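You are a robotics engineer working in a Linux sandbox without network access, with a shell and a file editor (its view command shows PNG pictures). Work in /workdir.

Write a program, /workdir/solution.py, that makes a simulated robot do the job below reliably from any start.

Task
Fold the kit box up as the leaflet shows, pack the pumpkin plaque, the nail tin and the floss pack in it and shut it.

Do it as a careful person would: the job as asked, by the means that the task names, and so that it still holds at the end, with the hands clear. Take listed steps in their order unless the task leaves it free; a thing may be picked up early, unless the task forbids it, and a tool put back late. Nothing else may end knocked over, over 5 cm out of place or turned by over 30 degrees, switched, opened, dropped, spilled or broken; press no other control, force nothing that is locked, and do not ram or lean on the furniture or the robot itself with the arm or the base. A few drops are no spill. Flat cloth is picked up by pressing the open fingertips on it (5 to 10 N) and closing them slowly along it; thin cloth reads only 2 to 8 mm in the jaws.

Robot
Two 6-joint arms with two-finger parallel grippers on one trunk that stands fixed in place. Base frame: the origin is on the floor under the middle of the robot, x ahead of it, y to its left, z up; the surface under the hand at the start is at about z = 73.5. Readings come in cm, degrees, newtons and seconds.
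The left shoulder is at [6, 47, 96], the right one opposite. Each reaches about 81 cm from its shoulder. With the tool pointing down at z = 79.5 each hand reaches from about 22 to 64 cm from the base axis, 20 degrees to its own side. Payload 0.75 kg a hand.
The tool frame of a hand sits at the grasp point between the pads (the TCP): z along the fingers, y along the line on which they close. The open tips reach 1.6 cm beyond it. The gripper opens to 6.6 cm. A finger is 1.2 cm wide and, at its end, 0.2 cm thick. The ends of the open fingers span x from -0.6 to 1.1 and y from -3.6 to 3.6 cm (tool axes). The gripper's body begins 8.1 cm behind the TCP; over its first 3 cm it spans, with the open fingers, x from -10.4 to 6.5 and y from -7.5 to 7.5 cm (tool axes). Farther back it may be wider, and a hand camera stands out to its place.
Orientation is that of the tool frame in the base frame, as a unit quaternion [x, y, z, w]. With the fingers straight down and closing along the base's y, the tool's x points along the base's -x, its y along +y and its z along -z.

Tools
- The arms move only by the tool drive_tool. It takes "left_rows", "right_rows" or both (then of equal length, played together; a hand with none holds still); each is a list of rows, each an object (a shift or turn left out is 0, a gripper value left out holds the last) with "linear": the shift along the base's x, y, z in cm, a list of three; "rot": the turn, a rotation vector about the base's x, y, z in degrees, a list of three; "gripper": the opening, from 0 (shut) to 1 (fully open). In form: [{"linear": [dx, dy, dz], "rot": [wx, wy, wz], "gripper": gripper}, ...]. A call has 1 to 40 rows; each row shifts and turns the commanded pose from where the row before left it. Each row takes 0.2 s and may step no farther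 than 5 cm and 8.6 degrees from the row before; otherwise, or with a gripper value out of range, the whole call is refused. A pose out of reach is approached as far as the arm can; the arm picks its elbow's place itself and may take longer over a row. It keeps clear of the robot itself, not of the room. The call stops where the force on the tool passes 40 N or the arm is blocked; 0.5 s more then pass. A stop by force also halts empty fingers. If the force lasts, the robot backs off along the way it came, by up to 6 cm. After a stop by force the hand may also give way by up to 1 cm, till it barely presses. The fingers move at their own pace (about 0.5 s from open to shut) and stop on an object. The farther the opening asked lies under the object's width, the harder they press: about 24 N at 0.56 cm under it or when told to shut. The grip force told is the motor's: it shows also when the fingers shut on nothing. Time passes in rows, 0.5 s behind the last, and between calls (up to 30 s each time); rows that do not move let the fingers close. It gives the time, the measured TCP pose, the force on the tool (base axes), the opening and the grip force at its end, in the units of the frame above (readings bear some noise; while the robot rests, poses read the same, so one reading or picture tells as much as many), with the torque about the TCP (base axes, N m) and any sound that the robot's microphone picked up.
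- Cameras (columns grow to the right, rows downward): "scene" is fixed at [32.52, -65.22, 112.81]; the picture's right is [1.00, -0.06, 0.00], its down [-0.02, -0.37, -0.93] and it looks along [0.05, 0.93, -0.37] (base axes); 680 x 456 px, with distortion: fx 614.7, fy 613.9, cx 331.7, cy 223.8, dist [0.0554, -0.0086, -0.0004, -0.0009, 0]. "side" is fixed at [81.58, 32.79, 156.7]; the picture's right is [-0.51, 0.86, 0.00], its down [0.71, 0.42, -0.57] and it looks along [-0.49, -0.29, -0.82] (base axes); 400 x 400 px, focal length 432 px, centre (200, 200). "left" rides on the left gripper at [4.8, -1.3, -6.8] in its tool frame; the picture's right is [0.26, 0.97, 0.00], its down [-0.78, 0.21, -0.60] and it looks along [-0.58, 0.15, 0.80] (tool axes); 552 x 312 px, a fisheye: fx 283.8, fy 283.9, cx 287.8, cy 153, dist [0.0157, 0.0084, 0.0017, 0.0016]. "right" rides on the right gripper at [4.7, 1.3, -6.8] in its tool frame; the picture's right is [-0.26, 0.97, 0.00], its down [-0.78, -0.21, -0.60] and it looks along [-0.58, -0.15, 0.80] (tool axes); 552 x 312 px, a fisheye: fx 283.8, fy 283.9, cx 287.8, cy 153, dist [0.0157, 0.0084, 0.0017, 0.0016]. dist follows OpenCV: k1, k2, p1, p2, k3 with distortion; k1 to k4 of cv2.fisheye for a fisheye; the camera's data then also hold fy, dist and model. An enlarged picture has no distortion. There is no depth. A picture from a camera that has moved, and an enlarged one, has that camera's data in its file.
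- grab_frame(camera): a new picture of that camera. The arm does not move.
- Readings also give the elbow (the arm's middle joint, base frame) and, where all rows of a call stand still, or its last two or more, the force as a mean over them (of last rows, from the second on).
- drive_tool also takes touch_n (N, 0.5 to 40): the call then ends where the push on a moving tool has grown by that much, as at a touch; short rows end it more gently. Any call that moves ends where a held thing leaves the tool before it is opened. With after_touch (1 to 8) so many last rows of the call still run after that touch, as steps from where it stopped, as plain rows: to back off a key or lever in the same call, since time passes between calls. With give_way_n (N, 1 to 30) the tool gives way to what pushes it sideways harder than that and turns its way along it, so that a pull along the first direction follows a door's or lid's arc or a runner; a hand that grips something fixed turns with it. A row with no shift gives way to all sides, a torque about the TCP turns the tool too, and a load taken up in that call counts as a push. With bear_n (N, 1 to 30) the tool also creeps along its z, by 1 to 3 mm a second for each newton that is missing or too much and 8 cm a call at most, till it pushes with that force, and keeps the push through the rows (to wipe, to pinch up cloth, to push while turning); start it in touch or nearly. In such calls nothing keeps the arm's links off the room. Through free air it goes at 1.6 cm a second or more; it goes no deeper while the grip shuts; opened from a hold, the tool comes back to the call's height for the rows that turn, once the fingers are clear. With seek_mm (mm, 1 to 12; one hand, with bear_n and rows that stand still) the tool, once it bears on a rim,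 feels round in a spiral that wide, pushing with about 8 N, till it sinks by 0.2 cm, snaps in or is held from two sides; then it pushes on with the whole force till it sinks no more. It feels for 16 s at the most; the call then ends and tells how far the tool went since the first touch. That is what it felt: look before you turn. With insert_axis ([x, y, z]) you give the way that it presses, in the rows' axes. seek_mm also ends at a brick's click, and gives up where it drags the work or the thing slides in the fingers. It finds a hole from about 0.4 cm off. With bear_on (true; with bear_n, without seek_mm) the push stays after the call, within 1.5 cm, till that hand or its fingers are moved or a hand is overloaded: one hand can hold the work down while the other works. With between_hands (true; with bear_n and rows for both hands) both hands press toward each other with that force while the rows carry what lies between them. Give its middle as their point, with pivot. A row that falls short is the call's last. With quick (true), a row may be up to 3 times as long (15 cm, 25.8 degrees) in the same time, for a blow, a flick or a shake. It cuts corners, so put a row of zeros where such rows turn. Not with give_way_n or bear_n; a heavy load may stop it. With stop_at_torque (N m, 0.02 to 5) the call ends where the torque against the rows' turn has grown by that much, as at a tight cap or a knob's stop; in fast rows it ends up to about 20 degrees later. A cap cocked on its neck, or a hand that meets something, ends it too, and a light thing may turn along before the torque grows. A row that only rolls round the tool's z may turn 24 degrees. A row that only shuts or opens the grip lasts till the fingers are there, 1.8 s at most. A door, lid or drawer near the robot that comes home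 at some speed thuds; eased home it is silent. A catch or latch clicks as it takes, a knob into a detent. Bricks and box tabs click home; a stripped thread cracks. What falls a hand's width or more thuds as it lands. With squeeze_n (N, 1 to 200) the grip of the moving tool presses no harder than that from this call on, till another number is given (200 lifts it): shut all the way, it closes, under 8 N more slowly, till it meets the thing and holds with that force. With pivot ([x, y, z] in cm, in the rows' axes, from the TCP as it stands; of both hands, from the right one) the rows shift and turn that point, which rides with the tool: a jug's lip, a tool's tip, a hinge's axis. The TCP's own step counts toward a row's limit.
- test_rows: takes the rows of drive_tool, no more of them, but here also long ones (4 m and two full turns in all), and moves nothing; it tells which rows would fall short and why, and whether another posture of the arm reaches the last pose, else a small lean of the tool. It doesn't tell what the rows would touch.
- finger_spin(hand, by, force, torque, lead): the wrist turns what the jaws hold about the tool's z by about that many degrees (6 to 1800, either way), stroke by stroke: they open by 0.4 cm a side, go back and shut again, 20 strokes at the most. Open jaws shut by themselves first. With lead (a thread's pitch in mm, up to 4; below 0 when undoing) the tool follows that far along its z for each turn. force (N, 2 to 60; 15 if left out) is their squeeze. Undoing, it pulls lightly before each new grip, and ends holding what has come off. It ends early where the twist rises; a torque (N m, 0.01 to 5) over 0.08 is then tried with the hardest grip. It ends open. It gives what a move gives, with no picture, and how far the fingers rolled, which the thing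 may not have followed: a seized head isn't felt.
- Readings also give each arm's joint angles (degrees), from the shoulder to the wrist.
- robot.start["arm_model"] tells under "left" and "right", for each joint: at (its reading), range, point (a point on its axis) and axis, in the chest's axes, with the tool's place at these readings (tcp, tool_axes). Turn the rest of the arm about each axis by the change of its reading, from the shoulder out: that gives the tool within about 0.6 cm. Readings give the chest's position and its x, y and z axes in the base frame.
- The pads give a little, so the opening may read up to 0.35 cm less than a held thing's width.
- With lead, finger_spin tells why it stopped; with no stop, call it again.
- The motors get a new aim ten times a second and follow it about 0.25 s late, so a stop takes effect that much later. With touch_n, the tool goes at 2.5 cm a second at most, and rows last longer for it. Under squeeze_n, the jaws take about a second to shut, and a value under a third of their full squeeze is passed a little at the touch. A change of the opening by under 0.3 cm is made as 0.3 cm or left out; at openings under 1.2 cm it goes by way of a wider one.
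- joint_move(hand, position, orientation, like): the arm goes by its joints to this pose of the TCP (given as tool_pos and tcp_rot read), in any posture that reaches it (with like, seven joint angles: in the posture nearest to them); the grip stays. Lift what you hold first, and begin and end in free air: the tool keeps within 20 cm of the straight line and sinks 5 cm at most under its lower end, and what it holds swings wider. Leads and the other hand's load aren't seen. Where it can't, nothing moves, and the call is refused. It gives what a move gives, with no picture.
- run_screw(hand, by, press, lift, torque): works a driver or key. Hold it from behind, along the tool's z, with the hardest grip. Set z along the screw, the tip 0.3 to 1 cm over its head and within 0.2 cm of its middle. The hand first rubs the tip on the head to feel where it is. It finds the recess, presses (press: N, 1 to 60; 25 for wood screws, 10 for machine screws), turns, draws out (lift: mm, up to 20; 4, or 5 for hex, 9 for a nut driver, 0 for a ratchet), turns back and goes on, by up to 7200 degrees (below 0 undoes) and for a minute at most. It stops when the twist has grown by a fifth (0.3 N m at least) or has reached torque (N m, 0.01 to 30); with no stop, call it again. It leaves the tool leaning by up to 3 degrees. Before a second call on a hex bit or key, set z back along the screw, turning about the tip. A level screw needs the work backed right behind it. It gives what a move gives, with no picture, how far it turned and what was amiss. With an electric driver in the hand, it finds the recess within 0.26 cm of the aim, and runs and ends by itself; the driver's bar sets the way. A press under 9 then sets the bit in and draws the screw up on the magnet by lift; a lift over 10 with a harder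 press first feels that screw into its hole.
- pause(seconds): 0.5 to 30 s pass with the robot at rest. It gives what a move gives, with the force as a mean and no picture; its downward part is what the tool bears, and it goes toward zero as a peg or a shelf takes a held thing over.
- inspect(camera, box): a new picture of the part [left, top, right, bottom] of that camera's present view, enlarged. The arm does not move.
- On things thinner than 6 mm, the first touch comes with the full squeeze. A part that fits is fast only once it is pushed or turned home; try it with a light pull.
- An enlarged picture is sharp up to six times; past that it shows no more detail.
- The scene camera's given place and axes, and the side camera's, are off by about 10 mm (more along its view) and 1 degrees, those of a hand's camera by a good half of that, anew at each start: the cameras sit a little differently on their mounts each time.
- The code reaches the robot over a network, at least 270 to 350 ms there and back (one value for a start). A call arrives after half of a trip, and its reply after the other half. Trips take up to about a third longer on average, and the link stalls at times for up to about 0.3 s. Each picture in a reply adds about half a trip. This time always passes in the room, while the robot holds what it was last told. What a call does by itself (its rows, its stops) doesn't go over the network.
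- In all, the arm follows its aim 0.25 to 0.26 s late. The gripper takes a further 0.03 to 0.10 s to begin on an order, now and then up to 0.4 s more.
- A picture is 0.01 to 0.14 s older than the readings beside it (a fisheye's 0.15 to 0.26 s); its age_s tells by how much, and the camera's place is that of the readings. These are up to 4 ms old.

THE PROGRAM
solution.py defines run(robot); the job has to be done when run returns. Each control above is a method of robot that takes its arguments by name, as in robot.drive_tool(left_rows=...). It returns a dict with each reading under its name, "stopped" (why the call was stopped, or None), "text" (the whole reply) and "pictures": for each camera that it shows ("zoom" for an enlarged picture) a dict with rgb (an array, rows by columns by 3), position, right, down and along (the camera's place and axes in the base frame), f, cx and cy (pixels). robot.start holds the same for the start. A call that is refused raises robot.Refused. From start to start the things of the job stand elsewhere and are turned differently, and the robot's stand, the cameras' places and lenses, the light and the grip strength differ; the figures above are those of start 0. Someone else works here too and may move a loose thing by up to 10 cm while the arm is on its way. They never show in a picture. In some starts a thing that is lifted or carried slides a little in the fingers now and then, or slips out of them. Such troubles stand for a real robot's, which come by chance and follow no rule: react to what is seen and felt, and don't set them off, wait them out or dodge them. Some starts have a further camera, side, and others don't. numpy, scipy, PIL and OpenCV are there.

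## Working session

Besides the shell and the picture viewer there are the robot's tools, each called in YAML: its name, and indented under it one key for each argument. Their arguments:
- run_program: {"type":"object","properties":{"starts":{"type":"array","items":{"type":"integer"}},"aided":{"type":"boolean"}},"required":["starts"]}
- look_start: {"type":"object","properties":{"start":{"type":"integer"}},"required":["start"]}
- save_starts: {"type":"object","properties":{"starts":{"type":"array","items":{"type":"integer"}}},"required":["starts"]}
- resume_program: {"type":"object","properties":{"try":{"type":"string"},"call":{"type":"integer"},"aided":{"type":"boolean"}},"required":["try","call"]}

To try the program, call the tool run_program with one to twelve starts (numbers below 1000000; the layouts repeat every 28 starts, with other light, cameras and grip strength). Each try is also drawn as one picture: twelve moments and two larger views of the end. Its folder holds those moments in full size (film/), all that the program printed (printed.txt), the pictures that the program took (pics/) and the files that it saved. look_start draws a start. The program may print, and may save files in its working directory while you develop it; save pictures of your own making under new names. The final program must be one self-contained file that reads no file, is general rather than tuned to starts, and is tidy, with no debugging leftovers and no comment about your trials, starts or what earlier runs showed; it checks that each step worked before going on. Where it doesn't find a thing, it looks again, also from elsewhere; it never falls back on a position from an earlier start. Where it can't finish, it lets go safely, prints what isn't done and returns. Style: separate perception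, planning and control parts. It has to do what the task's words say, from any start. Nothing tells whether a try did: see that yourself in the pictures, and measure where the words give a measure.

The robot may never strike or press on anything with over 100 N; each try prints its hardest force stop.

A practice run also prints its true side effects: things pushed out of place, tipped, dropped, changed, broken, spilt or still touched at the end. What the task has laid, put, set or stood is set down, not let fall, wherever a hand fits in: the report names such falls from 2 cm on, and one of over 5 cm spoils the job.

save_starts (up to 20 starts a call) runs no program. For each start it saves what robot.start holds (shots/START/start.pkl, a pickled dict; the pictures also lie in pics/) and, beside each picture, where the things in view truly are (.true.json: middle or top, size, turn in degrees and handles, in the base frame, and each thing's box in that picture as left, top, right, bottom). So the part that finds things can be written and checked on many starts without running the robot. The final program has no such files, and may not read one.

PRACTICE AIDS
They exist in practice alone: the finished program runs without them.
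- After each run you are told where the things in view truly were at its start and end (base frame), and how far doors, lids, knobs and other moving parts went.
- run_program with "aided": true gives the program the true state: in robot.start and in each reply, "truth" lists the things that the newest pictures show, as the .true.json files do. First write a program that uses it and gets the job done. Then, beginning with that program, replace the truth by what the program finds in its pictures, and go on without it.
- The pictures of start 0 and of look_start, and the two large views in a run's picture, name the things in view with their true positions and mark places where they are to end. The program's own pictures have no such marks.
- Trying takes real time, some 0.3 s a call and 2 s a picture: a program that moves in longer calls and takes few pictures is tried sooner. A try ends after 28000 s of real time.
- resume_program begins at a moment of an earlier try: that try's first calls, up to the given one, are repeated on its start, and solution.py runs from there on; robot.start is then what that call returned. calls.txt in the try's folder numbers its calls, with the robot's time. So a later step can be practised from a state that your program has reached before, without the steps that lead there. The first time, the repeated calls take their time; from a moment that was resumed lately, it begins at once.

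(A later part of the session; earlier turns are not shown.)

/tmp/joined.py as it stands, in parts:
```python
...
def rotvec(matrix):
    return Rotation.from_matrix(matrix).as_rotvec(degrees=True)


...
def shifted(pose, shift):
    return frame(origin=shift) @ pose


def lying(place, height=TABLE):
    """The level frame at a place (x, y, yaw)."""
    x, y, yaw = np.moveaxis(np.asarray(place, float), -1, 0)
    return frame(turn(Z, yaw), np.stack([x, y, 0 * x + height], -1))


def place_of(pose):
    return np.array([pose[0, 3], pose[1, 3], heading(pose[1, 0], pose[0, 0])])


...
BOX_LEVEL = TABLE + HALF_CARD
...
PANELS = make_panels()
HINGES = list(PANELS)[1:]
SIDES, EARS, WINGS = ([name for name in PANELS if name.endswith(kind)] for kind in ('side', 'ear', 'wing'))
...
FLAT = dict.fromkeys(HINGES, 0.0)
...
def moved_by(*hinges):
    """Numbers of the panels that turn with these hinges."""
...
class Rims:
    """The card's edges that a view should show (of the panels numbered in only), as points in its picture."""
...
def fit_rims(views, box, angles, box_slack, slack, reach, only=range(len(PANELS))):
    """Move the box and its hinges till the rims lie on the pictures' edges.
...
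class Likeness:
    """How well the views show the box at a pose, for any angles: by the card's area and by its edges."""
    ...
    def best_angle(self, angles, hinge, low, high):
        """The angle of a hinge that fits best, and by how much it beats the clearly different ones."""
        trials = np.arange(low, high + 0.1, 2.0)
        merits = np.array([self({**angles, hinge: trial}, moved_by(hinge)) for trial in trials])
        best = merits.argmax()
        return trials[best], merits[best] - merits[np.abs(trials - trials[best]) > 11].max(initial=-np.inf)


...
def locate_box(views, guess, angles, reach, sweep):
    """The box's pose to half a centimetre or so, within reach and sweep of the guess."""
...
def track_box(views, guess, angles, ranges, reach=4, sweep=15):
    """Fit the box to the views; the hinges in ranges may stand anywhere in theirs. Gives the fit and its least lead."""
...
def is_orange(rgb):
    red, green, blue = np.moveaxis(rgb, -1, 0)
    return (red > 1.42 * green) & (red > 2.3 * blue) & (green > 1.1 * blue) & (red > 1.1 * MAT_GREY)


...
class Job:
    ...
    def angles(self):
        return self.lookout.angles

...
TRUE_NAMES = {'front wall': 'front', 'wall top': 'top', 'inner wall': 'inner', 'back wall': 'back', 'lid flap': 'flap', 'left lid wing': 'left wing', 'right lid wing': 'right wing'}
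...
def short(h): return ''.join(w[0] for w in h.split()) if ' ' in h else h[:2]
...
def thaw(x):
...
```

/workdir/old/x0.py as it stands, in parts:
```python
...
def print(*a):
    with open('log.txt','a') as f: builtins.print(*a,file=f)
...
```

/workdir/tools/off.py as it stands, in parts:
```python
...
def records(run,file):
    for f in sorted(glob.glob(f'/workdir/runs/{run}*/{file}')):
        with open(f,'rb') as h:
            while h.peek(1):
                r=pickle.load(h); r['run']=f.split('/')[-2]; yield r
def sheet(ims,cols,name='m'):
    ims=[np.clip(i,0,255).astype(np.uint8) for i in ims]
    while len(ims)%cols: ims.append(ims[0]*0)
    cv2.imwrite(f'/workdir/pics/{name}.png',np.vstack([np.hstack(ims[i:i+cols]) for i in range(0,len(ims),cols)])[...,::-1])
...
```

```bash
cd /workdir && cat src/d_items.py src/c_view.py; cut -c1-170 runs/090_start15/log.txt | grep -v "held thing" | awk '$1>=690' | grep -v "^[0-9]*    [lr] .* w[0-9]" | cut -c1-140
```

```text
# ---------------------------------------------------------------- the things to be packed
# An item's frame lies in its top face, with y across its narrow way.
ITEM_HEIGHT = 1.6
ITEM_TOP = TABLE + ITEM_HEIGHT


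def is_ivory(rgb):
    red, green, blue = np.moveaxis(rgb, -1, 0)
    return is_pale(rgb) | (red > 1.1 * MAT_GREY) & (green > 0.9 * red) & (blue > 0.72 * red) & (blue < 0.9 * red)


def is_blue(rgb):
    return (rgb[..., 2] > 1.3 * rgb[..., 0] + 5) & (rgb[..., 1] > rgb[..., 0])


def is_orange(rgb):
    red, green, blue = np.moveaxis(rgb, -1, 0)
    return (red > 1.42 * green) & (red > 2.3 * blue) & (green > 1.1 * blue) & (red > 1.1 * MAT_GREY)


class Item:
    """An upright prism, known by its colour; slot is its place (x, y, yaw) in the box."""

    def __init__(self, name, half_outline, colour, slot):
        self.name, self.colour, self.slot = name, colour, lying(slot, HALF_CARD + ITEM_HEIGHT)
        self.top = np.array([(x, y, 0) for x, y in mirrored(half_outline)])
        self.half = np.abs(self.top).max(0) + ITEM_HEIGHT * Z
        edges = zip(self.top, np.roll(self.top, -1, 0))
        self.faces = [self.top] + [np.array([a, b, b - ITEM_HEIGHT * Z, a - ITEM_HEIGHT * Z]) for a, b in edges]

    def votes(self, rgb):
        rivals = (is_blue(rgb) | is_orange(rgb)) & ~self.colour(rgb)
        return self.colour(rgb) - 0.6 * is_mat(rgb) - 1.0 * rivals

    def shown(self, view, pose):
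        """The share of it that has its colour in the view if it stands at this pose, less that share round it."""
        chart = Chart(pose, 7, 0.2)
        (rgb, seen), shadow = chart.colours(view), chart.shadow(view, self.faces)
        ring = cv2.dilate(shadow, np.ones((13, 13))) - cv2.dilate(shadow, np.ones((5, 5)))
        return np.sum(seen * self.colour(rgb) * (shadow / shadow.sum() - 2 * ring / (np.sum(ring * seen) + 1)))

    def find(self, views, near, reach):
        """Its pose within reach of a point at its top's height; None if no view shows it."""
        pose, _ = best_match(views, frame(origin=near), [self.top], self.votes, 5, 0.5, reach, range(0, 180, 15), ring=1)
        views = [view for view in views if self.shown(view, pose) > 0.15]
        if not views:
            return None
        for cell, reach, yaws in ((0.2, 2.4, range(0, 360, 10)), (0.1, 0.4, range(-8, 9, 2))):
            pose, _ = best_match(views, pose, self.faces, self.votes, 6, cell, reach, yaws, 0.01)
        return pose if max(self.shown(view, pose) for view in views) > 0.22 else None


ITEMS = [Item('pumpkin plaque', [(0.9, -2.65), (2.2, -2.1), (2.85, -0.9), (2.85, 0.2), (2.2, 1.35), (1.2, 1.8), (0.45, 1.7),
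                                 (0.4, 2.65)], is_ivory, (0, 3.3, 90)),
         Item('nail tin', [(2.8, -1.9), (2.8, 1.9)], is_blue, (-2.55, -2.7, 90)),
         Item('floss pack', [(2.9, -1.7), (2.9, 1.7)], is_orange, (2.65, -2.7, 90))]


# ================================================================ perception
MAT_GREY = 90.0


class View:
    """A hand camera's picture. told is the camera's pose as the robot tells it, camera the best guess of it."""

    def __init__(self, picture, opening=OPEN):
        self.rgb, self.opening = np.asarray(picture['rgb'], np.float32), opening
        self.told = frame(np.column_stack([picture[k] for k in ('right', 'down', 'along')]), picture['position'])
        self.camera = self.told
        self.focal = np.array([picture['f'], picture.get('fy', picture['f'])])
        self.centre = np.array([picture['cx'], picture['cy']])
        self.terms = np.r_[np.array(picture['dist'], float)[3::-1], 1]
        self.size = np.array(self.rgb.shape[1::-1])
        self.fingers = self.hidden = np.zeros(self.rgb.shape[:2], bool)

    def seen_from(self, camera):
        """A view that stands for the same camera at another pose."""
        view = copy.copy(self)
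        view.camera, view.hidden = camera, self.fingers
        return view

    def pixels(self, points):
        """Where the fisheye shows these points (camera coordinates)."""
        x, y, z = np.moveaxis(points, -1, 0)
        r = np.hypot(x, y) + 1e-9
        t = np.minimum(np.arctan2(r, z), 1.5)
        return points[..., :2] * (t * np.polyval(self.terms, t * t) / r)[..., None] * self.focal + self.centre

    def sees(self, pixels, margin=3):
        inside = np.all((pixels >= margin) & (pixels <= self.size - 1 - margin), -1)
        u, v = np.moveaxis(np.clip(pixels, 0, self.size - 1).round().astype(int), -1, 0)
        return inside & ~self.hidden[v, u]

    def sample(self, pixels):
        if pixels.size == 0:
            return np.zeros(pixels.shape[:-1] + (3,), np.float32)
        return cv2.remap(self.rgb, pixels.astype(np.float32), None, cv2.INTER_LINEAR, borderMode=cv2.BORDER_REPLICATE)

    def points_at(self, height):
        """For each pixel, the point of this height that it looks at; far off where it looks upward."""
        plane = (grid(*map(np.arange, self.size)).transpose(1, 0, 2) - self.centre) / self.focal
        t = np.linspace(0, 1.5, 100)
        t = np.interp(norm(plane, axis=-1, keepdims=True), t * np.polyval(self.terms, t * t), t)
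        rays = np.dstack([unit(plane) * np.sin(t), np.cos(t)]) @ self.camera[:3, :3].T
        return self.camera[:3, 3] + rays * (self.camera[2, 3] - height) / np.maximum(-rays[..., 2:], 0.01)

    def hide_fingers(self, lens, opening, margin):
        mask = np.zeros(self.rgb.shape[:2], np.uint8)
        for sign in (-1, 1):
            hull = cv2.convexHull(self.pixels(apply(inv(lens), finger_hull(sign, opening))).round().astype(np.int32))
            cv2.fillPoly(mask, [hull], 1)
            cv2.polylines(mask, [hull], True, 1, 2 * margin)
        self.fingers = self.hidden = mask > 0

    def hide_beam(self):
        behind = np.minimum(self.points_at(BEAM_TOP)[..., 0], self.points_at(BEAM_BOTTOM)[..., 0]) < BEAM_EDGE + 0.5
        self.hidden = self.fingers | behind

    def balance(self):
        """Take the light's colour and strength out, so that the dark mat shows as MAT_GREY."""
        shown = self.rgb[~self.hidden]
        grey = shown[(shown.max(1) < 140) & (np.ptp(shown, axis=1) < 0.28 * shown.max(1))]
        if len(grey) > 2000:
            self.rgb = self.rgb * (MAT_GREY / np.median(grey, 0))


class Chart:
    """A square grid on a level plane, round the origin of a frame. A picture shows on it as if all lay flat."""

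    def __init__(self, pose, half, cell):
        self.pose, self.half, self.cell = pose, half, cell
        self.ticks = np.arange(-half, half + cell / 2, cell)

    def colours(self, view):
        points = grid(self.ticks, self.ticks, [0])[:, :, 0]
        pixels = view.pixels(apply(inv(view.camera) @ self.pose, points))
        return view.sample(pixels), view.sees(pixels)

    def cells(self, view, points):
        """The grid coordinates at which the view shows these points (in the chart's frame)."""
        eye = apply(inv(self.pose), view.camera[:3, 3])
        scale = eye[2] / np.maximum(eye[2] - points[..., 2:], 0.1 * eye[2])
        return (eye[:2] + (points[..., :2] - eye[:2]) * scale + self.half) / self.cell

    def shadow(self, view, polygons):
        """The cells in which the view shows these polygons."""
        mask = np.zeros((len(self.ticks),) * 2, np.uint8)
        for polygon in polygons:
            cv2.fillPoly(mask, [(16 * self.cells(view, polygon)[:, ::-1]).round().astype(np.int32)], 1, shift=4)
        return mask.astype(np.float32)


def best_match(views, pose, polygons, votes_for, half, cell, reach, yaws, pull=0.0, ring=0.0):
    """The pose near the given one at which the polygons cover most votes in the views; also those votes, in cm^2.

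    Votes in a ring round the polygons count against a pose, and pull draws the match toward the given pose.
    """
    wide, narrow = Chart(pose, half + reach, cell), Chart(pose, half, cell)
    votes = [np.float32(seen * votes_for(rgb)) for rgb, seen in map(wide.colours, views)]
    shifts = grid(*[np.arange(-reach, reach + cell / 2, cell)] * 2, [0])[:, :, 0]
    disc = cv2.getStructuringElement(cv2.MORPH_ELLIPSE, (2 * round(ring / cell) + 1,) * 2)
    best = (-np.inf, pose)
    for yaw in yaws:
        shadows = [narrow.shadow(view, [polygon @ turn(Z, yaw).T for polygon in polygons]) for view in views]
        score = sum(cv2.matchTemplate(vote, 2 * shadow - cv2.dilate(shadow, disc), cv2.TM_CCORR)
                    for vote, shadow in zip(votes, shadows))
        score = score * cell ** 2 - pull * (norm(shifts, axis=-1) + abs(yaw) / 5)
        at = np.unravel_index(score.argmax(), score.shape)
        best = max(best, (score[at], pose @ frame(turn(Z, yaw), shifts[at])), key=lambda match: match[0])
    return best[1], best[0]


def warmth(rgb):
    """About 0 for grey, white and green, 0.1 to 0.25 for the card, more for orange."""
    return (rgb[..., 0] - rgb[..., 2]) / (rgb.sum(-1) + 40)


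def is_card(rgb):
    return (warmth(rgb) > 0.06) & (rgb[..., 0] > 1.02 * rgb[..., 1]) & (rgb[..., 0] < 1.7 * rgb[..., 1])


def card_votes(rgb):
    return 2.0 * is_card(rgb) - 1
696 hoist3 m2.2 fl=30/28 ^48 e [-0.1 0.0 -0.5] 0.84/453/14 OFF to90/84 lw90/82
706 press20 m2.8 fl=53/55 ^108 e [-0.1 0.1 -0.5] 0.82/450/23 OFF to90/84 lw90/82
706 place [46.7 0.8 25.1] -> [36.2 10.8 25.1] -6.7 -> 6.0 5.5
713 lead10 m0.8 e [-0.1 0.1 -0.7] 0.76/261/99 OFF to90/84 lw90/82
713 haul pumpkin plaque left -0.2 w 5.3 lean 40.0 [58.8 7.3 8.0] -> [46.0 26.0 120.0]
715 find pumpkin plaque [-0.4 -0.7 -24.6] 0.6
715 haul pumpkin plaque left 0.6 w 5.3 lean 40.0 [61.6 6.1 -18.0] -> [46.0 26.0 120.0]
717 find pumpkin plaque [-0.3 -0.2 1.4] 0.4
717 haul pumpkin plaque left -2.3 w 5.3 lean 40.0 [61.7 6.6 8.0] -> [46.0 28.0 120.0]
719 find pumpkin plaque [-0.2 -0.3 -2.6] 1.0
719 TRACE
721 WITHDRAW Trouble('a move fell short: row 4 (row 4: joint 2 at its end (1 is at the shoulder); short by 0.6 cm and 0.0 degrees)')
726 find pumpkin plaque [-0.2 -0.3 1.4] 1.0
726 haul pumpkin plaque left -2.5 w 5.3 lean 40.0 [61.8 6.5 8.0] -> [46.0 28.0 120.0]
728 find pumpkin plaque [-0.2 -0.3 -2.6] 1.0
728 TRACE
730 WITHDRAW Trouble('a move fell short: row 5 (row 5: joint 2 at its end (1 is at the shoulder); short by 0.5 cm and 0.0 degrees)')
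735 find pumpkin plaque [-0.2 -0.3 1.4] 1.0
735 haul pumpkin plaque left -2.5 w 5.3 lean 40.0 [61.8 6.5 8.0] -> [46.0 28.0 120.0]
737 find pumpkin plaque [-0.2 -0.3 -2.6] 1.0
737 TRACE
747 find pumpkin plaque [0.0 -0.2 2.4] 1.0
747 haul pumpkin plaque left 0.5 w 5.3 lean 0.0 [45.8 28.2 126.0] -> [34.6 13.3 114.9]
749 left e [-0.0 -0.1 0.0] 0.67/210/99 OFF to90/83
751 find pumpkin plaque [0.2 -0.3 -3.6] 1.0
751 TRACE
761 find pumpkin plaque [0.2 -0.5 -28.6] 0.4
761 haul nail tin right 1.4 w 3.8 lean 0.0 [40.3 -10.8 43.0] -> [34.0 -4.0 90.0]
764 find nail tin [-0.2 -0.1 -1.6] 0.6
764 TRACE
775 find nail tin [-0.0 -0.1 -1.6] 0.5
775 place [34.6 12.0 24.6] -> [34.6 18.0 16.6] 0.2 -> 5.6 4.2
782 lead6 m2.8 e [0.0 -0.1 0.1] 0.71/327/99 OFF to90/83
782 haul nail tin left 1.6 w 3.8 lean 0.0 [33.9 -3.9 90.0] -> [32.8 14.3 105.7]
784 left e [0.0 -0.1 0.1] 0.68/309/99 OFF to90/83
786 find nail tin [-0.0 -0.3 -1.6] 0.5
786 TRACE
796 find nail tin [0.3 0.2 -0.6] 0.4
796 haul floss pack right 1.7 w 5.8 lean 28.0 [52.1 -4.6 -85.0] -> [42.0 4.0 -30.0]
799 find floss pack [-0.1 -0.1 2.4] 0.5
799 haul floss pack right -1.5 w 3.4 lean 28.0 [53.8 -8.0 -67.0] -> [42.0 4.0 -120.0]
801 find floss pack None 
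804 find floss pack [-0.2 -0.2 -1.6] 0.4
804 haul floss pack right -0.9 w 3.4 lean 15.0 [53.7 -8.1 109.0] -> [40.0 2.0 30.0]
807 find floss pack [0.0 -0.1 -1.6] 0.4
807 TRACE
809 WITHDRAW Trouble('a move fell short: row 5 (row 5: joint 2 at its end (1 is at the shoulder); short by 0.5 cm and 0.0 degrees)')
815 find floss pack [-0.3 -0.2 0.4] 0.4
815 haul floss pack right -1.1 w 3.4 lean 15.0 [53.6 -8.1 111.0] -> [40.0 2.0 30.0]
818 find floss pack [0.0 -0.2 -1.6] 0.4
818 TRACE
820 WITHDRAW Trouble('a move fell short: row 5 (row 5: joint 2 at its end (1 is at the shoulder); short by 0.5 cm and 0.0 degrees)')
826 find floss pack [-0.3 -0.2 -1.6] 0.4
826 haul floss pack right -1.0 w 3.4 lean 15.0 [53.7 -8.1 109.0] -> [40.0 2.0 30.0]
829 find floss pack [0.0 -0.2 -1.6] 0.3
829 TRACE
841 find floss pack [0.0 -0.1 -0.6] 0.4
841 haul floss pack left 2.5 w 3.4 lean 0.0 [40.3 2.1 30.0] -> [37.8 15.7 105.7]
843 left e [0.0 -0.1 0.1] 0.70/324/99 OFF to90/83
845 find floss pack [-0.0 -0.0 -0.6] 0.3
845 TRACE
855 find floss pack [-0.0 -0.0 -0.6] 0.4
857 left lw=80/84 ^84 e [0.1 -0.1 -0.0] 0.83/309/19 OFF to90/83
859 left rw=91/95 ^95 e [0.2 -0.2 -0.1] 0.74/227/24 OFF to90/83
859 place [34.7 17.5 15.5] -> [37.7 3.5 -16.5] -1.8 -> 4.4 3.6
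866 lead10 m2.7 e [-0.3 -0.1 -0.0] 0.82/290/99 OFF to90/83
876 press20 m4.4 lw=96/95 ^171 e [0.0 -0.1 0.1] 0.77/325/17 OFF to90/83
878 left rw=91/95 ^95 e [0.1 -0.2 0.2] 0.82/235/29 OFF to90/83
880 left fl=54/55 ^55 e [0.1 -0.1 0.3] 0.79/390/19 OFF to90/83
880 place [38.1 3.3 -16.1] -> [36.6 7.3 7.9] -9.9 -> -0.3 -0.3
887 lead6 m4.2 e [-0.1 -0.0 -0.5] 0.73/322/99 OFF to90/83
887 place [36.4 6.8 6.1] -> [34.9 6.8 6.1] -1.2 -> -0.0 -0.0
894 lead4 m2.8 e [-0.1 -0.0 -0.7] 0.70/316/99 OFF to90/83
894 place [35.4 6.9 5.9] -> [35.4 6.9 5.9] -0.7 -> -0.7 -0.7
897 right e [-0.0 0.1 -0.4] 0.87/409/99 OFF to90/83
900 left e [-0.1 0.0 -0.5] 0.81/418/99 OFF to90/83
900 TRACE back lid flap left wing right wing left back ear right back ear m0.1 m-0.2 m4.3
903    r [0.0 1.9 5.0] F 3 1 19 | 0 ? ? ? ? 94 96  | [0.0 0.0 -0.0]
905    l [-6.7 29.2 2.5] F -1 0 1 | ? -0 55 95 95 ? ?  | [0.0 0.0 -0.0]
906    l [-6.6 29.2 2.5] F -1 1 1 | ? 0 55 96 95 ? ?  | [0.0 0.0 -0.0]
907    l [-6.9 14.6 14.2] F -3 6 -1 | ? 2 55 96 ? 94 ?  | [0.0 0.0 -0.0]
908 WITHDRAW Trouble('a move fell short: row 4 (row 4: joint 5 at its end (1 is at the shoulder); short by 0.4 cm and 1.0 degrees)')
926 WITHDRAW Trouble('the box is not as expected')
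937 FAIL Trouble('the box is not as expected') [('experiment', 2135), ('work', 2000), ('shut_lid', 1981), ('observe', 1825), ('g', 2052), ('
937 WITHDRAW Trouble('the box is not as expected')
```

```bash
cd /workdir && cat tools/py; cat tools/off.py 2>/dev/null | head -70; ls tools
```

```text
#!/bin/bash
# runs a script (file or stdin) with tools/off.py loaded; removes the old montage first
rm -f /workdir/pics/m.png; cd /workdir; PYTHONPATH=/workdir/tools:$PYTHONPATH exec python3 -c "from off import *; exec(compile(open(sys.argv[1]).read() if len(sys.argv)>1 else sys.stdin.read(),'script','exec'))" "$@"
# offline helper: from off import *
import sys,glob,pickle,time,json
sys.path.insert(0,'/workdir/tools')
_src=''.join(open(f).read() for f in sorted(glob.glob('/workdir/src/*.py')))+open('/workdir/tools/dev.py').read()
open('/tmp/joined.py','w').write(_src); exec(compile(_src,'/tmp/joined.py','exec'))
def records(run,file):
    for f in sorted(glob.glob(f'/workdir/runs/{run}*/{file}')):
        with open(f,'rb') as h:
            while h.peek(1):
                r=pickle.load(h); r['run']=f.split('/')[-2]; yield r
def sheet(ims,cols,name='m'):
    ims=[np.clip(i,0,255).astype(np.uint8) for i in ims]
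    while len(ims)%cols: ims.append(ims[0]*0)
    cv2.imwrite(f'/workdir/pics/{name}.png',np.vstack([np.hstack(ims[i:i+cols]) for i in range(0,len(ims),cols)])[...,::-1])
def room_image(room,tag=''):
    h=np.array(room.heights); im=cv2.applyColorMap(np.uint8(np.sqrt(h/27)*255),cv2.COLORMAP_JET)[...,::-1].copy(); im[h==0]=40
    im=cv2.resize(np.ascontiguousarray(im.transpose(1,0,2)[::-1]),None,fx=2,fy=2,interpolation=cv2.INTER_NEAREST); cv2.putText(im,tag,(2,14),0,.5,(255,255,255)); return im
def draw(im,P,col=(255,255,255),closed=1): cv2.polylines(im,[np.int32(np.c_[P[:,0]*4,(70-P[:,1])*4])],closed,col)
def setups():
    for r in records('08[23]','setup.pkl'):
        r=thaw(r); r['all']=r['views']['left']+r['views']['right']; [v.balance() for v in r['all']]; yield r
class FakeArm:
    def __init__(s,side,cal): s.side=side; s.calibration=cal; s.q=cal.readings(frame(downward(),(27,-42*SIGN[side],102.5)))
    def aim(s): return s.calibration.hand(s.q)
cam.py
dev.py
dry.py
e.py
ed.py
lay.py
lg
lib.py
mk.py
mont.py
off.py
py
t_old.py
vw.py
why.py
```

```bash
cd /workdir && cat src/d_fit.py; cat tools/vw.py
```

```text
# ---------------------------------------------------------------- the box in pictures
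def first_hits(eye, points, frames):
    """For each panel, where the ray from the eye through each point meets it (1 at the point)."""
    hits = np.full((len(PANELS), len(points)), np.inf)
    for row, (name, panel) in zip(hits, PANELS.items()):
        axes, origin = frames[name][:3, :3], frames[name][:3, 3]
        start, way = (eye - origin) @ axes, (points - eye) @ axes
        t = (np.sign(start[2]) * HALF_CARD - start[2]) / (way[:, 2] + 1e-9)
        xy = start[:2] + t[:, None] * way[:, :2]
        near = np.flatnonzero((t > 0) & np.all((xy > panel.corners.min(0)) & (xy < panel.corners.max(0)), 1))
        met = near[panel.holds(xy[near])] if len(near) else near
        row[met] = t[met]
    return hits


class Rims:
    """The card's edges that a view should show (of the panels numbered in only), as points in its picture."""

    def __init__(self, view, box, angles, only=range(len(PANELS))):
        self.view, self.frames, self.to_camera = view, panel_frames(angles), inv(view.camera) @ box
        eye = inv(self.to_camera)[:3, 3]
        index = np.flatnonzero(np.isin(BORDER_OWNER, only))
        poses, cut = border_frames(self.frames)[index], BORDER_CUT[index]
        middle, face = apply(poses, BORDER_POINT[index]), poses[:, :3, 2]
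        normal = apply(poses, BORDER_NORMAL[index]) - poses[:, :3, 3]
        facing, onto = (np.sum(direction * unit(eye - middle), 1) for direction in (face, normal))
        face = face * np.sign(facing)[:, None]
        points = middle + HALF_CARD * face
        outward = np.where((onto > 0.5)[:, None], -face, normal)
        pixels, along, out = (view.pixels(apply(self.to_camera, points + 0.02 * direction))
                              for direction in (0, np.cross(face, normal), outward))
        across = unit((along - pixels) @ [[0, 1], [-1, 0]])
        across *= np.sign(np.sum((out - pixels) * across, 1))[:, None]
        grazing = np.abs(facing) < 0.12
        shown = np.flatnonzero(view.sees(pixels) & (~grazing | cut & (onto > 0.5)))
        hits, beside = np.split(first_hits(eye, np.vstack([points[shown], (points + 0.2 * outward)[shown]]), self.frames), 2, 1)
        hits[BORDER_OWNER[index[shown]], np.arange(len(shown))] = np.inf
        backed = beside.min(0, initial=np.inf) < np.inf
        keep = (hits.min(0, initial=np.inf) > 0.99) & (cut[shown] | ~backed)
        shown, backed = shown[keep], backed[keep]
        self.owner, self.points = BORDER_OWNER[index[shown]], points[shown]
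        self.pixels, self.across = pixels[shown], across[shown]
        self.backed, self.either_way = backed, grazing[shown] | backed & (onto[shown] < 0.2)

    def measure(self, reach):
        """How far (pixels) from each point the picture has a fitting edge, and its contrast."""
        blur, steps = max(0.8, reach / 12), np.arange(-reach - 4, reach + 4.1, 0.5)
        pixels = self.pixels[:, None] + self.across[:, None] * steps[:, None]
        rgb = ndimage.gaussian_filter1d(self.view.sample(pixels), 2 * blur, axis=1)
        slope, inner, outer = -np.gradient(rgb, axis=1)[:, 8:-8] * 5 * blur, rgb[:, 4:-12], rgb[:, 12:-4]
        inward = np.maximum(slope[..., 0], slope[..., 0] - slope[..., 2]) / (inner[..., 0] + 30) * (warmth(inner) > 0.035)
        outward = -slope[..., 0] / (outer[..., 0] + 30) * (warmth(outer) > 0.035) * self.either_way[:, None]
        contrast = np.maximum(inward, outward) * self.view.sees(pixels[:, 8:-8])
        steps, rows = steps[8:-8], np.arange(len(pixels))
        peak = (contrast >= np.roll(contrast, 1, 1)) & (contrast >= np.roll(contrast, -1, 1))
        merit = peak * np.sqrt(np.maximum(contrast, 0)) * (1 - 0.6 * (steps / (reach + 1)) ** 2)
        best = merit[:, 1:-1].argmax(1) + 1
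        a, b, c = (contrast[rows, best + i] for i in (-1, 0, 1))
        return steps[best] + 0.5 * np.clip(0.5 * (a - c) / (a - 2 * b + c - 1e-9), -1, 1), b * peak[rows, best]

    def support(self):
        offset, contrast = self.measure(3)
        return np.sum(np.minimum(contrast / 0.15, 1) * np.exp(-(offset / 2.5) ** 2) - 0.35)

    def jacobian(self, hinges):
        """How far each point moves across its edge with the box's twist and with the hinges' angles."""
        local = apply(self.to_camera, self.points)
        pull = np.stack([np.sum((self.view.pixels(local + 1e-3 * way) - self.pixels) * self.across, 1) * 1e3
                         for way in self.to_camera[:3, :3].T], 1)
        columns = [pull, np.radians(np.cross(self.points, pull))]
        for name in hinges:
            axis, point = self.frames[name][:3, :3] @ PANELS[name].axis, apply(self.frames[name], PANELS[name].hinge)
            columns.append(np.radians(np.cross(self.points - point, pull) @ axis) * np.isin(self.owner, moved_by(name)))
        return np.column_stack(columns)


Fit = namedtuple('Fit', 'box angles covariance share count')


def fit_rims(views, box, angles, box_slack, slack, reach, only=range(len(PANELS))):
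    """Move the box and its hinges till the rims lie on the pictures' edges.

    box_slack and slack are the standard deviations of the box's twist and of the hinges that may move.
    """
    prior = 1 / np.r_[box_slack, list(slack.values())] ** 2
    x = np.zeros(len(prior))

    def state():
        return box @ twist(x[:6]), {**angles, **{name: angles[name] + d for name, d in zip(slack, x[6:])}}

    for reach in [r for r in (40, 30, 20, 14, 9, 6, 4, 3, 2.5) if r <= reach]:
        rims = [Rims(view, *state(), only) for view in views]
        offset, contrast = np.hstack([part.measure(reach) for part in rims])
        jacobian, scale, step = np.vstack([part.jacobian(slack) for part in rims]), max(0.7, reach / 5), 0 * x
        for _ in range(6):
            miss = offset - jacobian @ step
            weight = np.clip(contrast / 0.15, 0, 1) * (contrast > 0.04) / (1 + (miss / scale) ** 2) / (2 * scale) ** 2
            information = jacobian.T @ (jacobian * weight[:, None]) + np.diag(prior)
            step = np.linalg.solve(information, jacobian.T @ (weight * offset) - prior * x)
        x = x + step
    found = (np.abs(miss) < 1.5) & (contrast > 0.04)
    return Fit(*state(), inv(information), found.sum() / max(len(found), 1), int(found.sum()))


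class Likeness:
    """How well the views show the box at a pose, for any angles: by the card's area and by its edges."""

    def __init__(self, views, box):
        self.views, self.box, self.chart = views, box, Chart(box, 40, 0.25)
        self.votes = [seen * card_votes(rgb) for rgb, seen in map(self.chart.colours, views)]

    def __call__(self, angles, only=range(len(PANELS))):
        outlines = panel_outlines(angles)
        return sum(np.sum(votes * self.chart.shadow(view, outlines)) * self.chart.cell ** 2
                   + Rims(view, self.box, angles, only).support() for view, votes in zip(self.views, self.votes))

    def best_angle(self, angles, hinge, low, high):
        """The angle of a hinge that fits best, and by how much it beats the clearly different ones."""
        trials = np.arange(low, high + 0.1, 2.0)
        merits = np.array([self({**angles, hinge: trial}, moved_by(hinge)) for trial in trials])
        best = merits.argmax()
        return trials[best], merits[best] - merits[np.abs(trials - trials[best]) > 11].max(initial=-np.inf)


def find_blank(views):
    """The flat blank's rough pose, anywhere in front of the robot."""
    return best_match(views, lying((38, 14, 0), BOX_LEVEL), panel_outlines(FLAT), card_votes, 36, 1.0, 24,
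                      range(-180, 180, 5), ring=2)[0]


def locate_box(views, guess, angles, reach, sweep):
    """The box's pose to half a centimetre or so, within reach and sweep of the guess."""
    outlines = panel_outlines(angles)
    if reach > 4:
        guess, _ = best_match(views, guess, outlines, card_votes, 40, 1.0, reach, np.arange(-sweep, sweep + 1, 3), 0.3)
        reach, sweep = 3, 6
    return best_match(views, guess, outlines, card_votes, 40, 0.5, reach, np.arange(-sweep, sweep + 1, 1.5), 0.5)


def track_box(views, guess, angles, ranges, reach=4, sweep=15):
    """Fit the box to the views; the hinges in ranges may stand anywhere in theirs. Gives the fit and its least lead."""
    box, _ = locate_box(views, guess, angles, reach, sweep)
    known = [n for n in range(len(PANELS)) if n not in moved_by(*ranges)]
    slack = {name: 3 for name in HINGES if angles[name] or angles.get(PANELS[name].parent) and name in EARS}
    box = fit_rims(views, box, angles, [0.7, 0.7, 0.01, 0.01, 0.01, 2], slack, 9, known).box
    angles, leads = dict(angles), {}
    for _ in range(1 + (len(ranges) > 1)):
        likeness = Likeness(views, box)
        for hinge, (low, high) in ranges.items():
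            angles[hinge], leads[hinge] = likeness.best_angle(angles, hinge, low, high)
        fit = fit_rims(views, box, angles, [0.4, 0.4, 0.05, 0.1, 0.1, 1.5], {**slack, **dict.fromkeys(ranges, 4)}, 6)
        box = lying(place_of(fit.box), BOX_LEVEL)
        angles.update({hinge: fit.angles[hinge] for hinge in ranges})
    return fit._replace(box=box, angles=angles), min(leads.values(), default=np.inf)


def doubt_left(views, box, angles, hinges):
    """How ill the views would tell the box's place and the hinges' angles; about 1 for each that they tell fairly."""
    fair = np.r_[0.06, 0.06, 0.25, np.ones(len(hinges))]
    information = np.eye(len(fair)) / 100
    for view in views:
        rims = Rims(view, box, angles)
        jacobian = np.delete(rims.jacobian(hinges), [2, 3, 4], 1) * fair * np.where(rims.backed, 0.15, 0.5)[:, None]
        information += jacobian.T @ jacobian
    return np.sqrt(np.diag(inv(information))).sum()
import sys,glob,pickle
sys.path.insert(0,'/workdir/tools')
from off import *
NAMES={'front wall': 'front', 'wall top': 'top', 'inner wall': 'inner', 'back wall': 'back', 'lid flap': 'flap', 'left lid wing': 'left wing', 'right lid wing': 'right wing'}
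def records(pat):
    for f in sorted(glob.glob(f'/workdir/runs/{pat}*/views.pkl')):
        with open(f,'rb') as h:
            while True:
                try: r=pickle.load(h)
                except EOFError: break
                v=View.__new__(View); v.__dict__.update(r['view']); v.rgb=r['rgb'].astype(np.float32); v.hidden=np.unpackbits(r['hidden'])[:v.rgb.shape[0]*v.rgb.shape[1]].reshape(v.rgb.shape[:2])
                r['v']=v; r['run']=f.split('/')[-2]; r['true']={NAMES.get(k[8:],k[8:]):t['now'] for k,t in r['truth'].items() if 'now' in t}
                r['fresh']={NAMES.get(k[8:],k[8:]) for k,t in r['truth'].items() if 'now' in t and t['n']>=r['n']}
                yield r
```

```bash
cd /workdir && cat >> tools/off.py <<'E'
def true_of(r): return {TRUE_NAMES.get(k[8:],k[8:]):t['now'] for k,t in r['truth'].items() if 'now' in t}
def true_box(r): t=r['truth']['kit box']; return inv(r['M'])@lying(np.r_[t['centre'][:2],t['yaw']],BOX_LEVEL)
def overlay(v,box,angles,k=1.5,col=(0,255,0)):
    im=cv2.resize(np.uint8(np.clip(v.rgb,0,255)),None,fx=k,fy=k)
    for p in Rims(v,box,angles).pixels: cv2.circle(im,tuple(np.int32(p*k+k/2-.5)),1,col,-1)
    return im
E
tools/py <<'E'
ims=[]
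for r in records('090_start0','views.pkl'):
    if r['n'] in (248,269):
        r=thaw(r); v=r['view']; fit,lead=track_box([v],r['guess'],r['angles'],r['ranges'],*r['args'])
        print(r['n'],r['ranges'],fit.angles['inner'],lead,place_of(fit.box),place_of(true_box(r)),place_of(r['guess']))
        ims.append(overlay(v,fit.box,fit.angles,1.2))
for r in records('090_start6','finds.pkl'):
    if r['n'] in (828,831):
        r=thaw(r); v=r['view']; im=cv2.resize(np.uint8(np.clip(v.rgb,0,255)),None,fx=1.2,fy=1.2); m=cv2.resize(np.uint8(is_orange(v.rgb)),None,fx=1.2,fy=1.2)>0; im[m]=(255,0,255); ims.append(im)
sheet(ims,2)
E
```

```text
248 {'inner': (-10, 40.0)} 0.9489778503953885 22.905883402100812 [ 40.61  21.49 -31.99] [ 40.25  21.15 -31.73] [ 39.81  20.59 -31.14]
269 {'inner': (-10, np.float64(40.97000684785711))} 19.554772170144325 31.19926309662651 [ 40.98  22.45 -32.47] [ 40.63  22.15 -31.73] [ 40.61  21.49 -31.99]
```

View /workdir/pics/m.png

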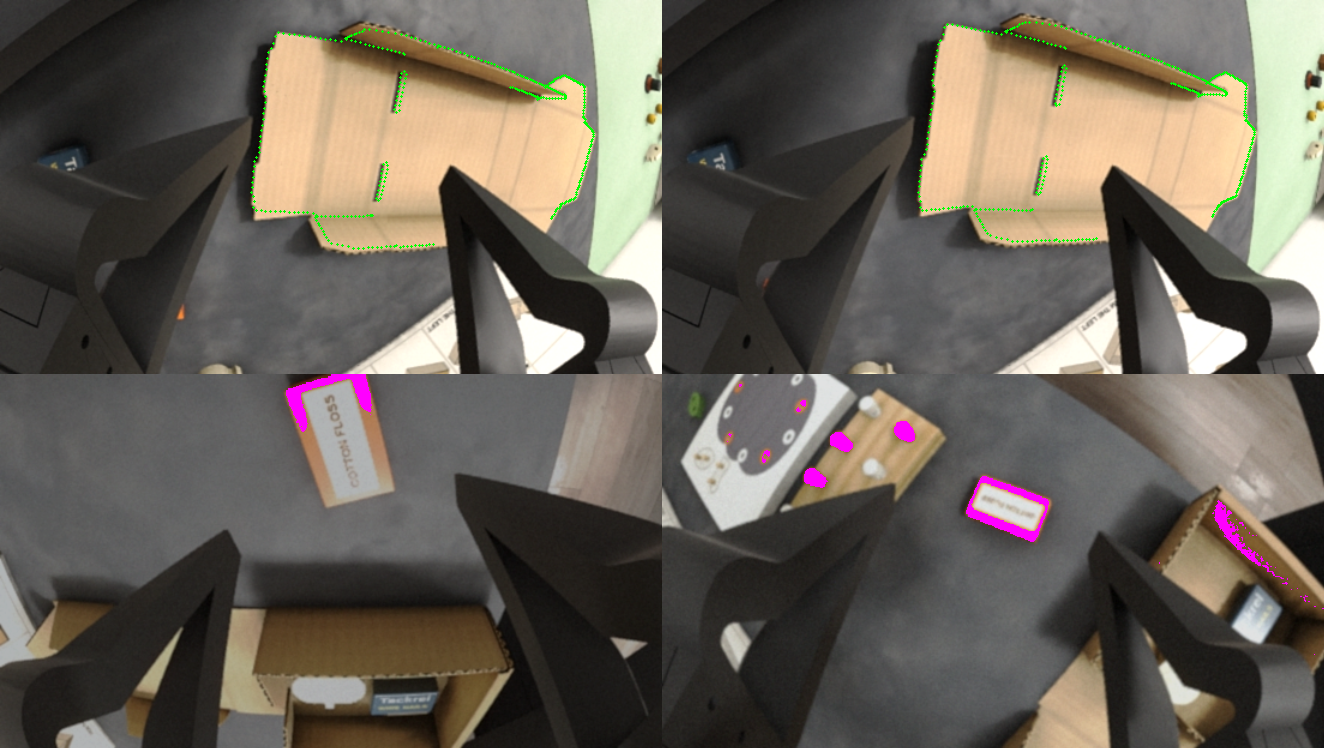

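```bash
cd /workdir && cat > /tmp/a1.py <<'E'
out=[]
for k,r in enumerate(records('090','views.pkl')):
    if not (k%6==0 or r['run'].endswith('t0') and r['n'] in (248,269)): continue
    r=thaw(r); v=r['view']; t={**FLAT,**true_of(r)}; tb=true_box(r)
    f=fit_rims([v],tb,t,[.5,.5,.5,1,1,1],{},6)
    d=inv(tb)@f.box; x=np.r_[d[:3,3],rotvec(d[:3,:3])]
    if f.count>200 and r['n']<450: out.append(np.r_[x,f.share])
    if r['run'].endswith('t0') and r['n'] in (248,269): print(r['n'],x,f.share,f.count, inv(tb)@v.camera)
out=np.array(out); print(len(out)); print(np.median(out,0)); print(out.std(0)); print(np.percentile(np.abs(out),95,axis=0))
E
time tools/py /tmp/a1.py
```

```text
248 [ 0.17 -0.16  0.35  0.48 -0.32 -0.19] 0.9 324 [[ -0.17   0.94   0.29  -4.17]
 [  0.91   0.03   0.42 -22.95]
 [  0.39   0.33  -0.86  25.88]
 [  0.     0.     0.     1.  ]]
269 [ 0.17 -0.19  0.35  0.47 -0.26 -0.7 ] 0.930939226519337 337 [[ -0.17   0.94   0.3   -3.84]
 [  0.91   0.03   0.42 -22.79]
 [  0.39   0.34  -0.86  26.03]
 [  0.     0.     0.     1.  ]]
87
[-0.02 -0.04  0.17 -0.03  0.   -0.16  0.9 ]
[0.13 0.12 0.08 0.27 0.38 0.36 0.05]
[0.24 0.26 0.31 0.55 0.73 0.79 0.97]
real	0m5.243s
user	0m5.023s
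sys	0m0.385s
```

```bash
cd /workdir && cat > tools/ev.py <<'E'
# evaluation of track_box on recorded views: ev(track, runs, every) 
def cases(runs='090',every=3,pick=None):
    views=[]; k=0
    for r in records(runs,'views.pkl'):
        views=views[:r['nth']-1]+[r]
        k+=1
        if pick(r) if pick else k%every==0:
            rr=thaw(dict(r)); rr['views']=[thaw(v['view']) for v in views]; yield rr
def ev(track,runs='090',every=3,pick=None,show=6):
    E=[];A={};t0=time.time()
    for r in cases(runs,every,pick):
        t=true_of(r); tb=true_box(r); fit,lead=track(r['views'],r['guess'],r['angles'],r['ranges'],*r['args'])
        e=place_of(inv(tb)@fit.box); E.append(np.r_[e,fit.share])
        bad=[f'{short(h)} {fit.angles[h]:.0f}/{t[h]:.0f}' for h in r['ranges'] if h in t and abs(fit.angles[h]-t[h])>show]
        for h in r['ranges']:
            if h in t: A.setdefault(h.split()[-1],[]).append(fit.angles[h]-t[h])
        if bad or norm(e[:2])>.5 or fit.share<.62: print(r['run'][4:],r['n'],r['nth'],e,f'{fit.share:.2f} {fit.count} lead {lead:.0f}',*bad)
    E=np.array(E); print(len(E),'pose med',np.median(np.abs(E),0),'p95',np.percentile(np.abs(E[:,:3]),95,axis=0),f'{time.time()-t0:.0f}s')
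    print({h:(round(np.median(v),1),round(np.percentile(np.abs(v),90),1)) for h,v in A.items()})
E
cat > /tmp/a2.py <<'E'
exec(open('tools/ev.py').read())
def track2(views, guess, angles, ranges, reach=4, sweep=15):
    box, _ = locate_box(views, guess, angles, reach, sweep)
    known = [n for n in range(len(PANELS)) if n not in moved_by(*ranges)]
    slack = {name: 3 for name in HINGES if angles[name] or angles.get(PANELS[name].parent) and name in EARS}
    box = fit_rims(views, shifted(box,0.15*Z), angles, [0.7, 0.7, 0.1, 0.25, 0.25, 2], slack, 9, known).box
    angles, leads = dict(angles), {}
    for _ in range(1 + (len(ranges) > 1)):
        likeness = Likeness(views, box)
        for hinge, (low, high) in ranges.items():
            angles[hinge], leads[hinge] = likeness.best_angle(angles, hinge, low, high)
        fit = fit_rims(views, box, angles, [0.4, 0.4, 0.1, 0.2, 0.2, 1.5], {**slack, **dict.fromkeys(ranges, 4)}, 6)
        box = fit.box
        angles.update({hinge: fit.angles[hinge] for hinge in ranges})
    return fit._replace(box=lying(place_of(box), BOX_LEVEL), angles=angles), min(leads.values(), default=np.inf)
ev(track_box if sys.argv[2]=='0' else track2,every=3)
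E
export OMP_NUM_THREADS=1; tools/py /tmp/a2.py 0 > /tmp/o0 & tools/py /tmp/a2.py 1 > /tmp/o1; wait; cat /tmp/o0; echo; cat /tmp/o1
```

```text
start0 248 1 [ 0.13  0.49 -0.26] 0.72 273 lead 23 in 1/20
start0 494 1 [ 0.16  0.09 -0.21] 0.88 300 lead 40 in 46/53
start0 550 1 [ 0.02 -3.13 -0.39] 0.41 134 lead 42 fr 41/20 to 14/1
start0 651 2 [ 0.03 -1.38 -0.5 ] 0.42 373 lead 57 fr 52/34 in 45/68 to 11/1
start0 707 2 [ 0.19 -2.16 -0.12] 0.42 328 lead 26 fr 41/21 in 47/64 to 18/0
start0 716 1 [ 0.22 -0.04 -0.05] 0.85 334 lead 41 in 44/64 to 19/0
start0 824 3 [  4.56  75.38 -34.87] 0.00 0 lead 0 fr 42/78 to 60/1 in 112/67 ls 104/68 lfe 101/84 lbe 74/34 rs 103/67 rfe 93/84 rbe 37/74
start1 891 1 [0.01 0.63 0.22] 0.86 242 lead 56 ba 96/88 li 81/94
start12 269 1 [ 0.13 -0.11  0.14] 0.92 295 lead 2 ls 91/85
start12 482 1 [-0.05 -0.1  -0.54] 0.85 235 lead 2 lbe 76/69
start12 884 1 [ 0.07 -0.62  0.18] 0.86 293 lead 51 ba 82/88 li 101/94
start15 924 3 [ 0.2  18.1  -2.05] 0.33 304 lead 1 fr 49/90 to 111/89 in 111/90 li 93/-1 lw 74/95 lfe 49/90 lbe 55/94 rfe 48/90 rbe 56/96
start15 933 2 [ 0.27  9.56 -5.  ] 0.26 157 lead 7 ba -1/29 li 78/-1
start2 94 1 [ -4.48  -4.18 -12.52] 0.05 10 lead inf
start2 100 4 [ -2.81  -3.37 -14.19] 0.13 127 lead 7 rs 11/27
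start2 125 1 [-0.13 -3.88 -1.1 ] 0.31 77 lead inf
start3 260 1 [-0.19  0.01  0.03] 0.87 287 lead 9 lbe 1/-30
start3 281 1 [-0.19  0.    0.1 ] 0.86 281 lead 10 lbe 1/-29
start3 302 1 [-0.22 -0.07  0.16] 0.87 287 lead 14 lbe 1/-27
start5 693 1 [-0.09  0.17 -2.88] 0.56 170 lead 13
start5 876 1 [ 0.32  0.95 -0.08] 0.83 217 lead 47 ba 97/88 li 80/94
start6 445 1 [-0.1   0.11 -0.38] 0.80 274 lead 23 fr 17/24 in 40/34
start6 694 3 [-0.15 -0.03 -0.12] 0.83 827 lead 3 lfe 80/90 rfe 79/90
start8 78 1 [-3.04  4.59 -9.57] 0.16 33 lead 21 rs 60/34
start8 100 1 [ -3.27   4.54 -10.07] 0.08 19 lead 24
start8 162 1 [-0.07  3.54 11.87] 0.09 32 lead 3
start8 432 1 [-0.06 -2.01 -0.37] 0.54 167 lead 43 fr 32/22
start8 697 1 [-0.13 -0.2   0.53] 0.61 330 lead 7
start8 896 1 [-0.17 -0.21  0.69] 0.59 280 lead 12
348 pose med [0.07 0.07 0.3  0.85] p95 [0.24 0.42 0.83] 105s
{'side': (np.float64(-1.1), np.float64(2.4)), 'inner': (np.float64(-2.2), np.float64(20.5)), 'ear': (np.float64(0.4), np.float64(10.9)), 'front': (np.float64(-0.9), np.float64(21.5)), 'top': (np.float64(17.5), np.float64(36.5)), 'wing': (np.float64(-1.5), np.float64(4.1)), 'flap': (np.float64(-1.7), np.float64(3.7)), 'back': (np.float64(-4.7), np.float64(21.6)), 'lid': (np.float64(6.9), np.float64(87.9))}

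start0 494 1 [ 0.15  0.07 -0.18] 0.88 299 lead 40 in 47/53
start0 550 1 [ 0.02 -3.13 -0.4 ] 0.41 136 lead 38 fr 42/20 to 14/1
start0 651 2 [-0.03 -0.1  -0.47] 0.74 623 lead 75 in 51/68 to 17/1
start0 657 1 [-0.04 -0.06 -0.18] 0.83 327 lead 0 lfe 102/92
start0 707 2 [ 0.14 -2.15 -0.11] 0.41 330 lead 24 fr 43/21 in 51/64 to 14/0
start0 716 1 [ 0.16 -0.07  0.13] 0.86 333 lead 43 in 48/64 to 15/0
start0 824 3 [  4.55  75.74 -34.89] 0.00 1 lead 0 fr 43/78 to 60/1 in 112/67 ls 104/68 lfe 99/84 lbe 78/34 rs 103/67 rfe 93/84 rbe 37/74
start1 891 1 [0.02 0.64 0.14] 0.84 243 lead 55 ba 96/88 li 81/94
start12 269 1 [ 0.11 -0.12  0.13] 0.92 298 lead 3 ls 91/85
start12 482 1 [-0.04 -0.11 -0.57] 0.87 241 lead 2 lbe 76/69
start12 884 1 [ 0.02 -0.61  0.22] 0.85 277 lead 58 li 100/94
start15 924 3 [ 0.46 18.02 -3.65] 0.34 332 lead 0 fr 45/90 to 110/89 in 110/90 li 88/-1 lw 70/95 lfe 54/90 lbe 55/94 rs 96/90 rw 105/95 rfe 49/90 rbe 64/96
start15 933 2 [ 0.25  9.52 -5.  ] 0.27 160 lead 14 ba -1/29 li 78/-1
start2 94 1 [ -4.46  -3.91 -11.91] 0.07 13 lead inf
start2 100 4 [ -2.87  -3.32 -14.21] 0.13 124 lead 10 rs 11/27
start2 125 1 [-0.16 -3.61 -1.16] 0.32 80 lead inf
start2 516 1 [-0.08 -0.5  -0.25] 0.83 200 lead 63
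start3 260 1 [-0.18  0.05 -0.05] 0.86 274 lead 7 lbe 0/-30
start3 281 1 [-0.18  0.04  0.03] 0.87 276 lead 10 lbe 0/-29
start3 302 1 [-0.21 -0.02  0.09] 0.87 273 lead 11 lbe 0/-27
start5 693 1 [-0.13  0.19 -3.01] 0.56 171 lead 13
start5 876 1 [0.32 0.72 0.28] 0.83 262 lead 48 ba 94/88 li 84/94
start6 694 3 [-0.16 -0.03 -0.14] 0.82 821 lead 3 lfe 80/90 rfe 79/90
start8 78 1 [-2.92  4.63 -9.56] 0.16 32 lead 19 rs 60/34
start8 100 1 [-3.23  4.6  -9.76] 0.10 19 lead 24
start8 162 1 [-0.1   3.5  11.98] 0.09 29 lead 2 ls 55/61
start8 432 1 [-0.1  -2.02 -0.11] 0.57 173 lead 35 fr 29/22 in 44/34
start8 896 1 [-0.16 -0.12  0.68] 0.60 281 lead 12 rw 93/100
348 pose med [0.07 0.07 0.29 0.85] p95 [0.24 0.36 0.86] 106s
{'side': (np.float64(-0.8), np.float64(2.2)), 'inner': (np.float64(-1.5), np.float64(16.9)), 'ear': (np.float64(0.9), np.float64(11.1)), 'front': (np.float64(-0.5), np.float64(22.2)), 'top': (np.float64(15.0), np.float64(35.6)), 'wing': (np.float64(-1.4), np.float64(3.7)), 'flap': (np.float64(-1.0), np.float64(2.2)), 'back': (np.float64(2.0), np.float64(21.3)), 'lid': (np.float64(6.2), np.float64(84.9))}
```

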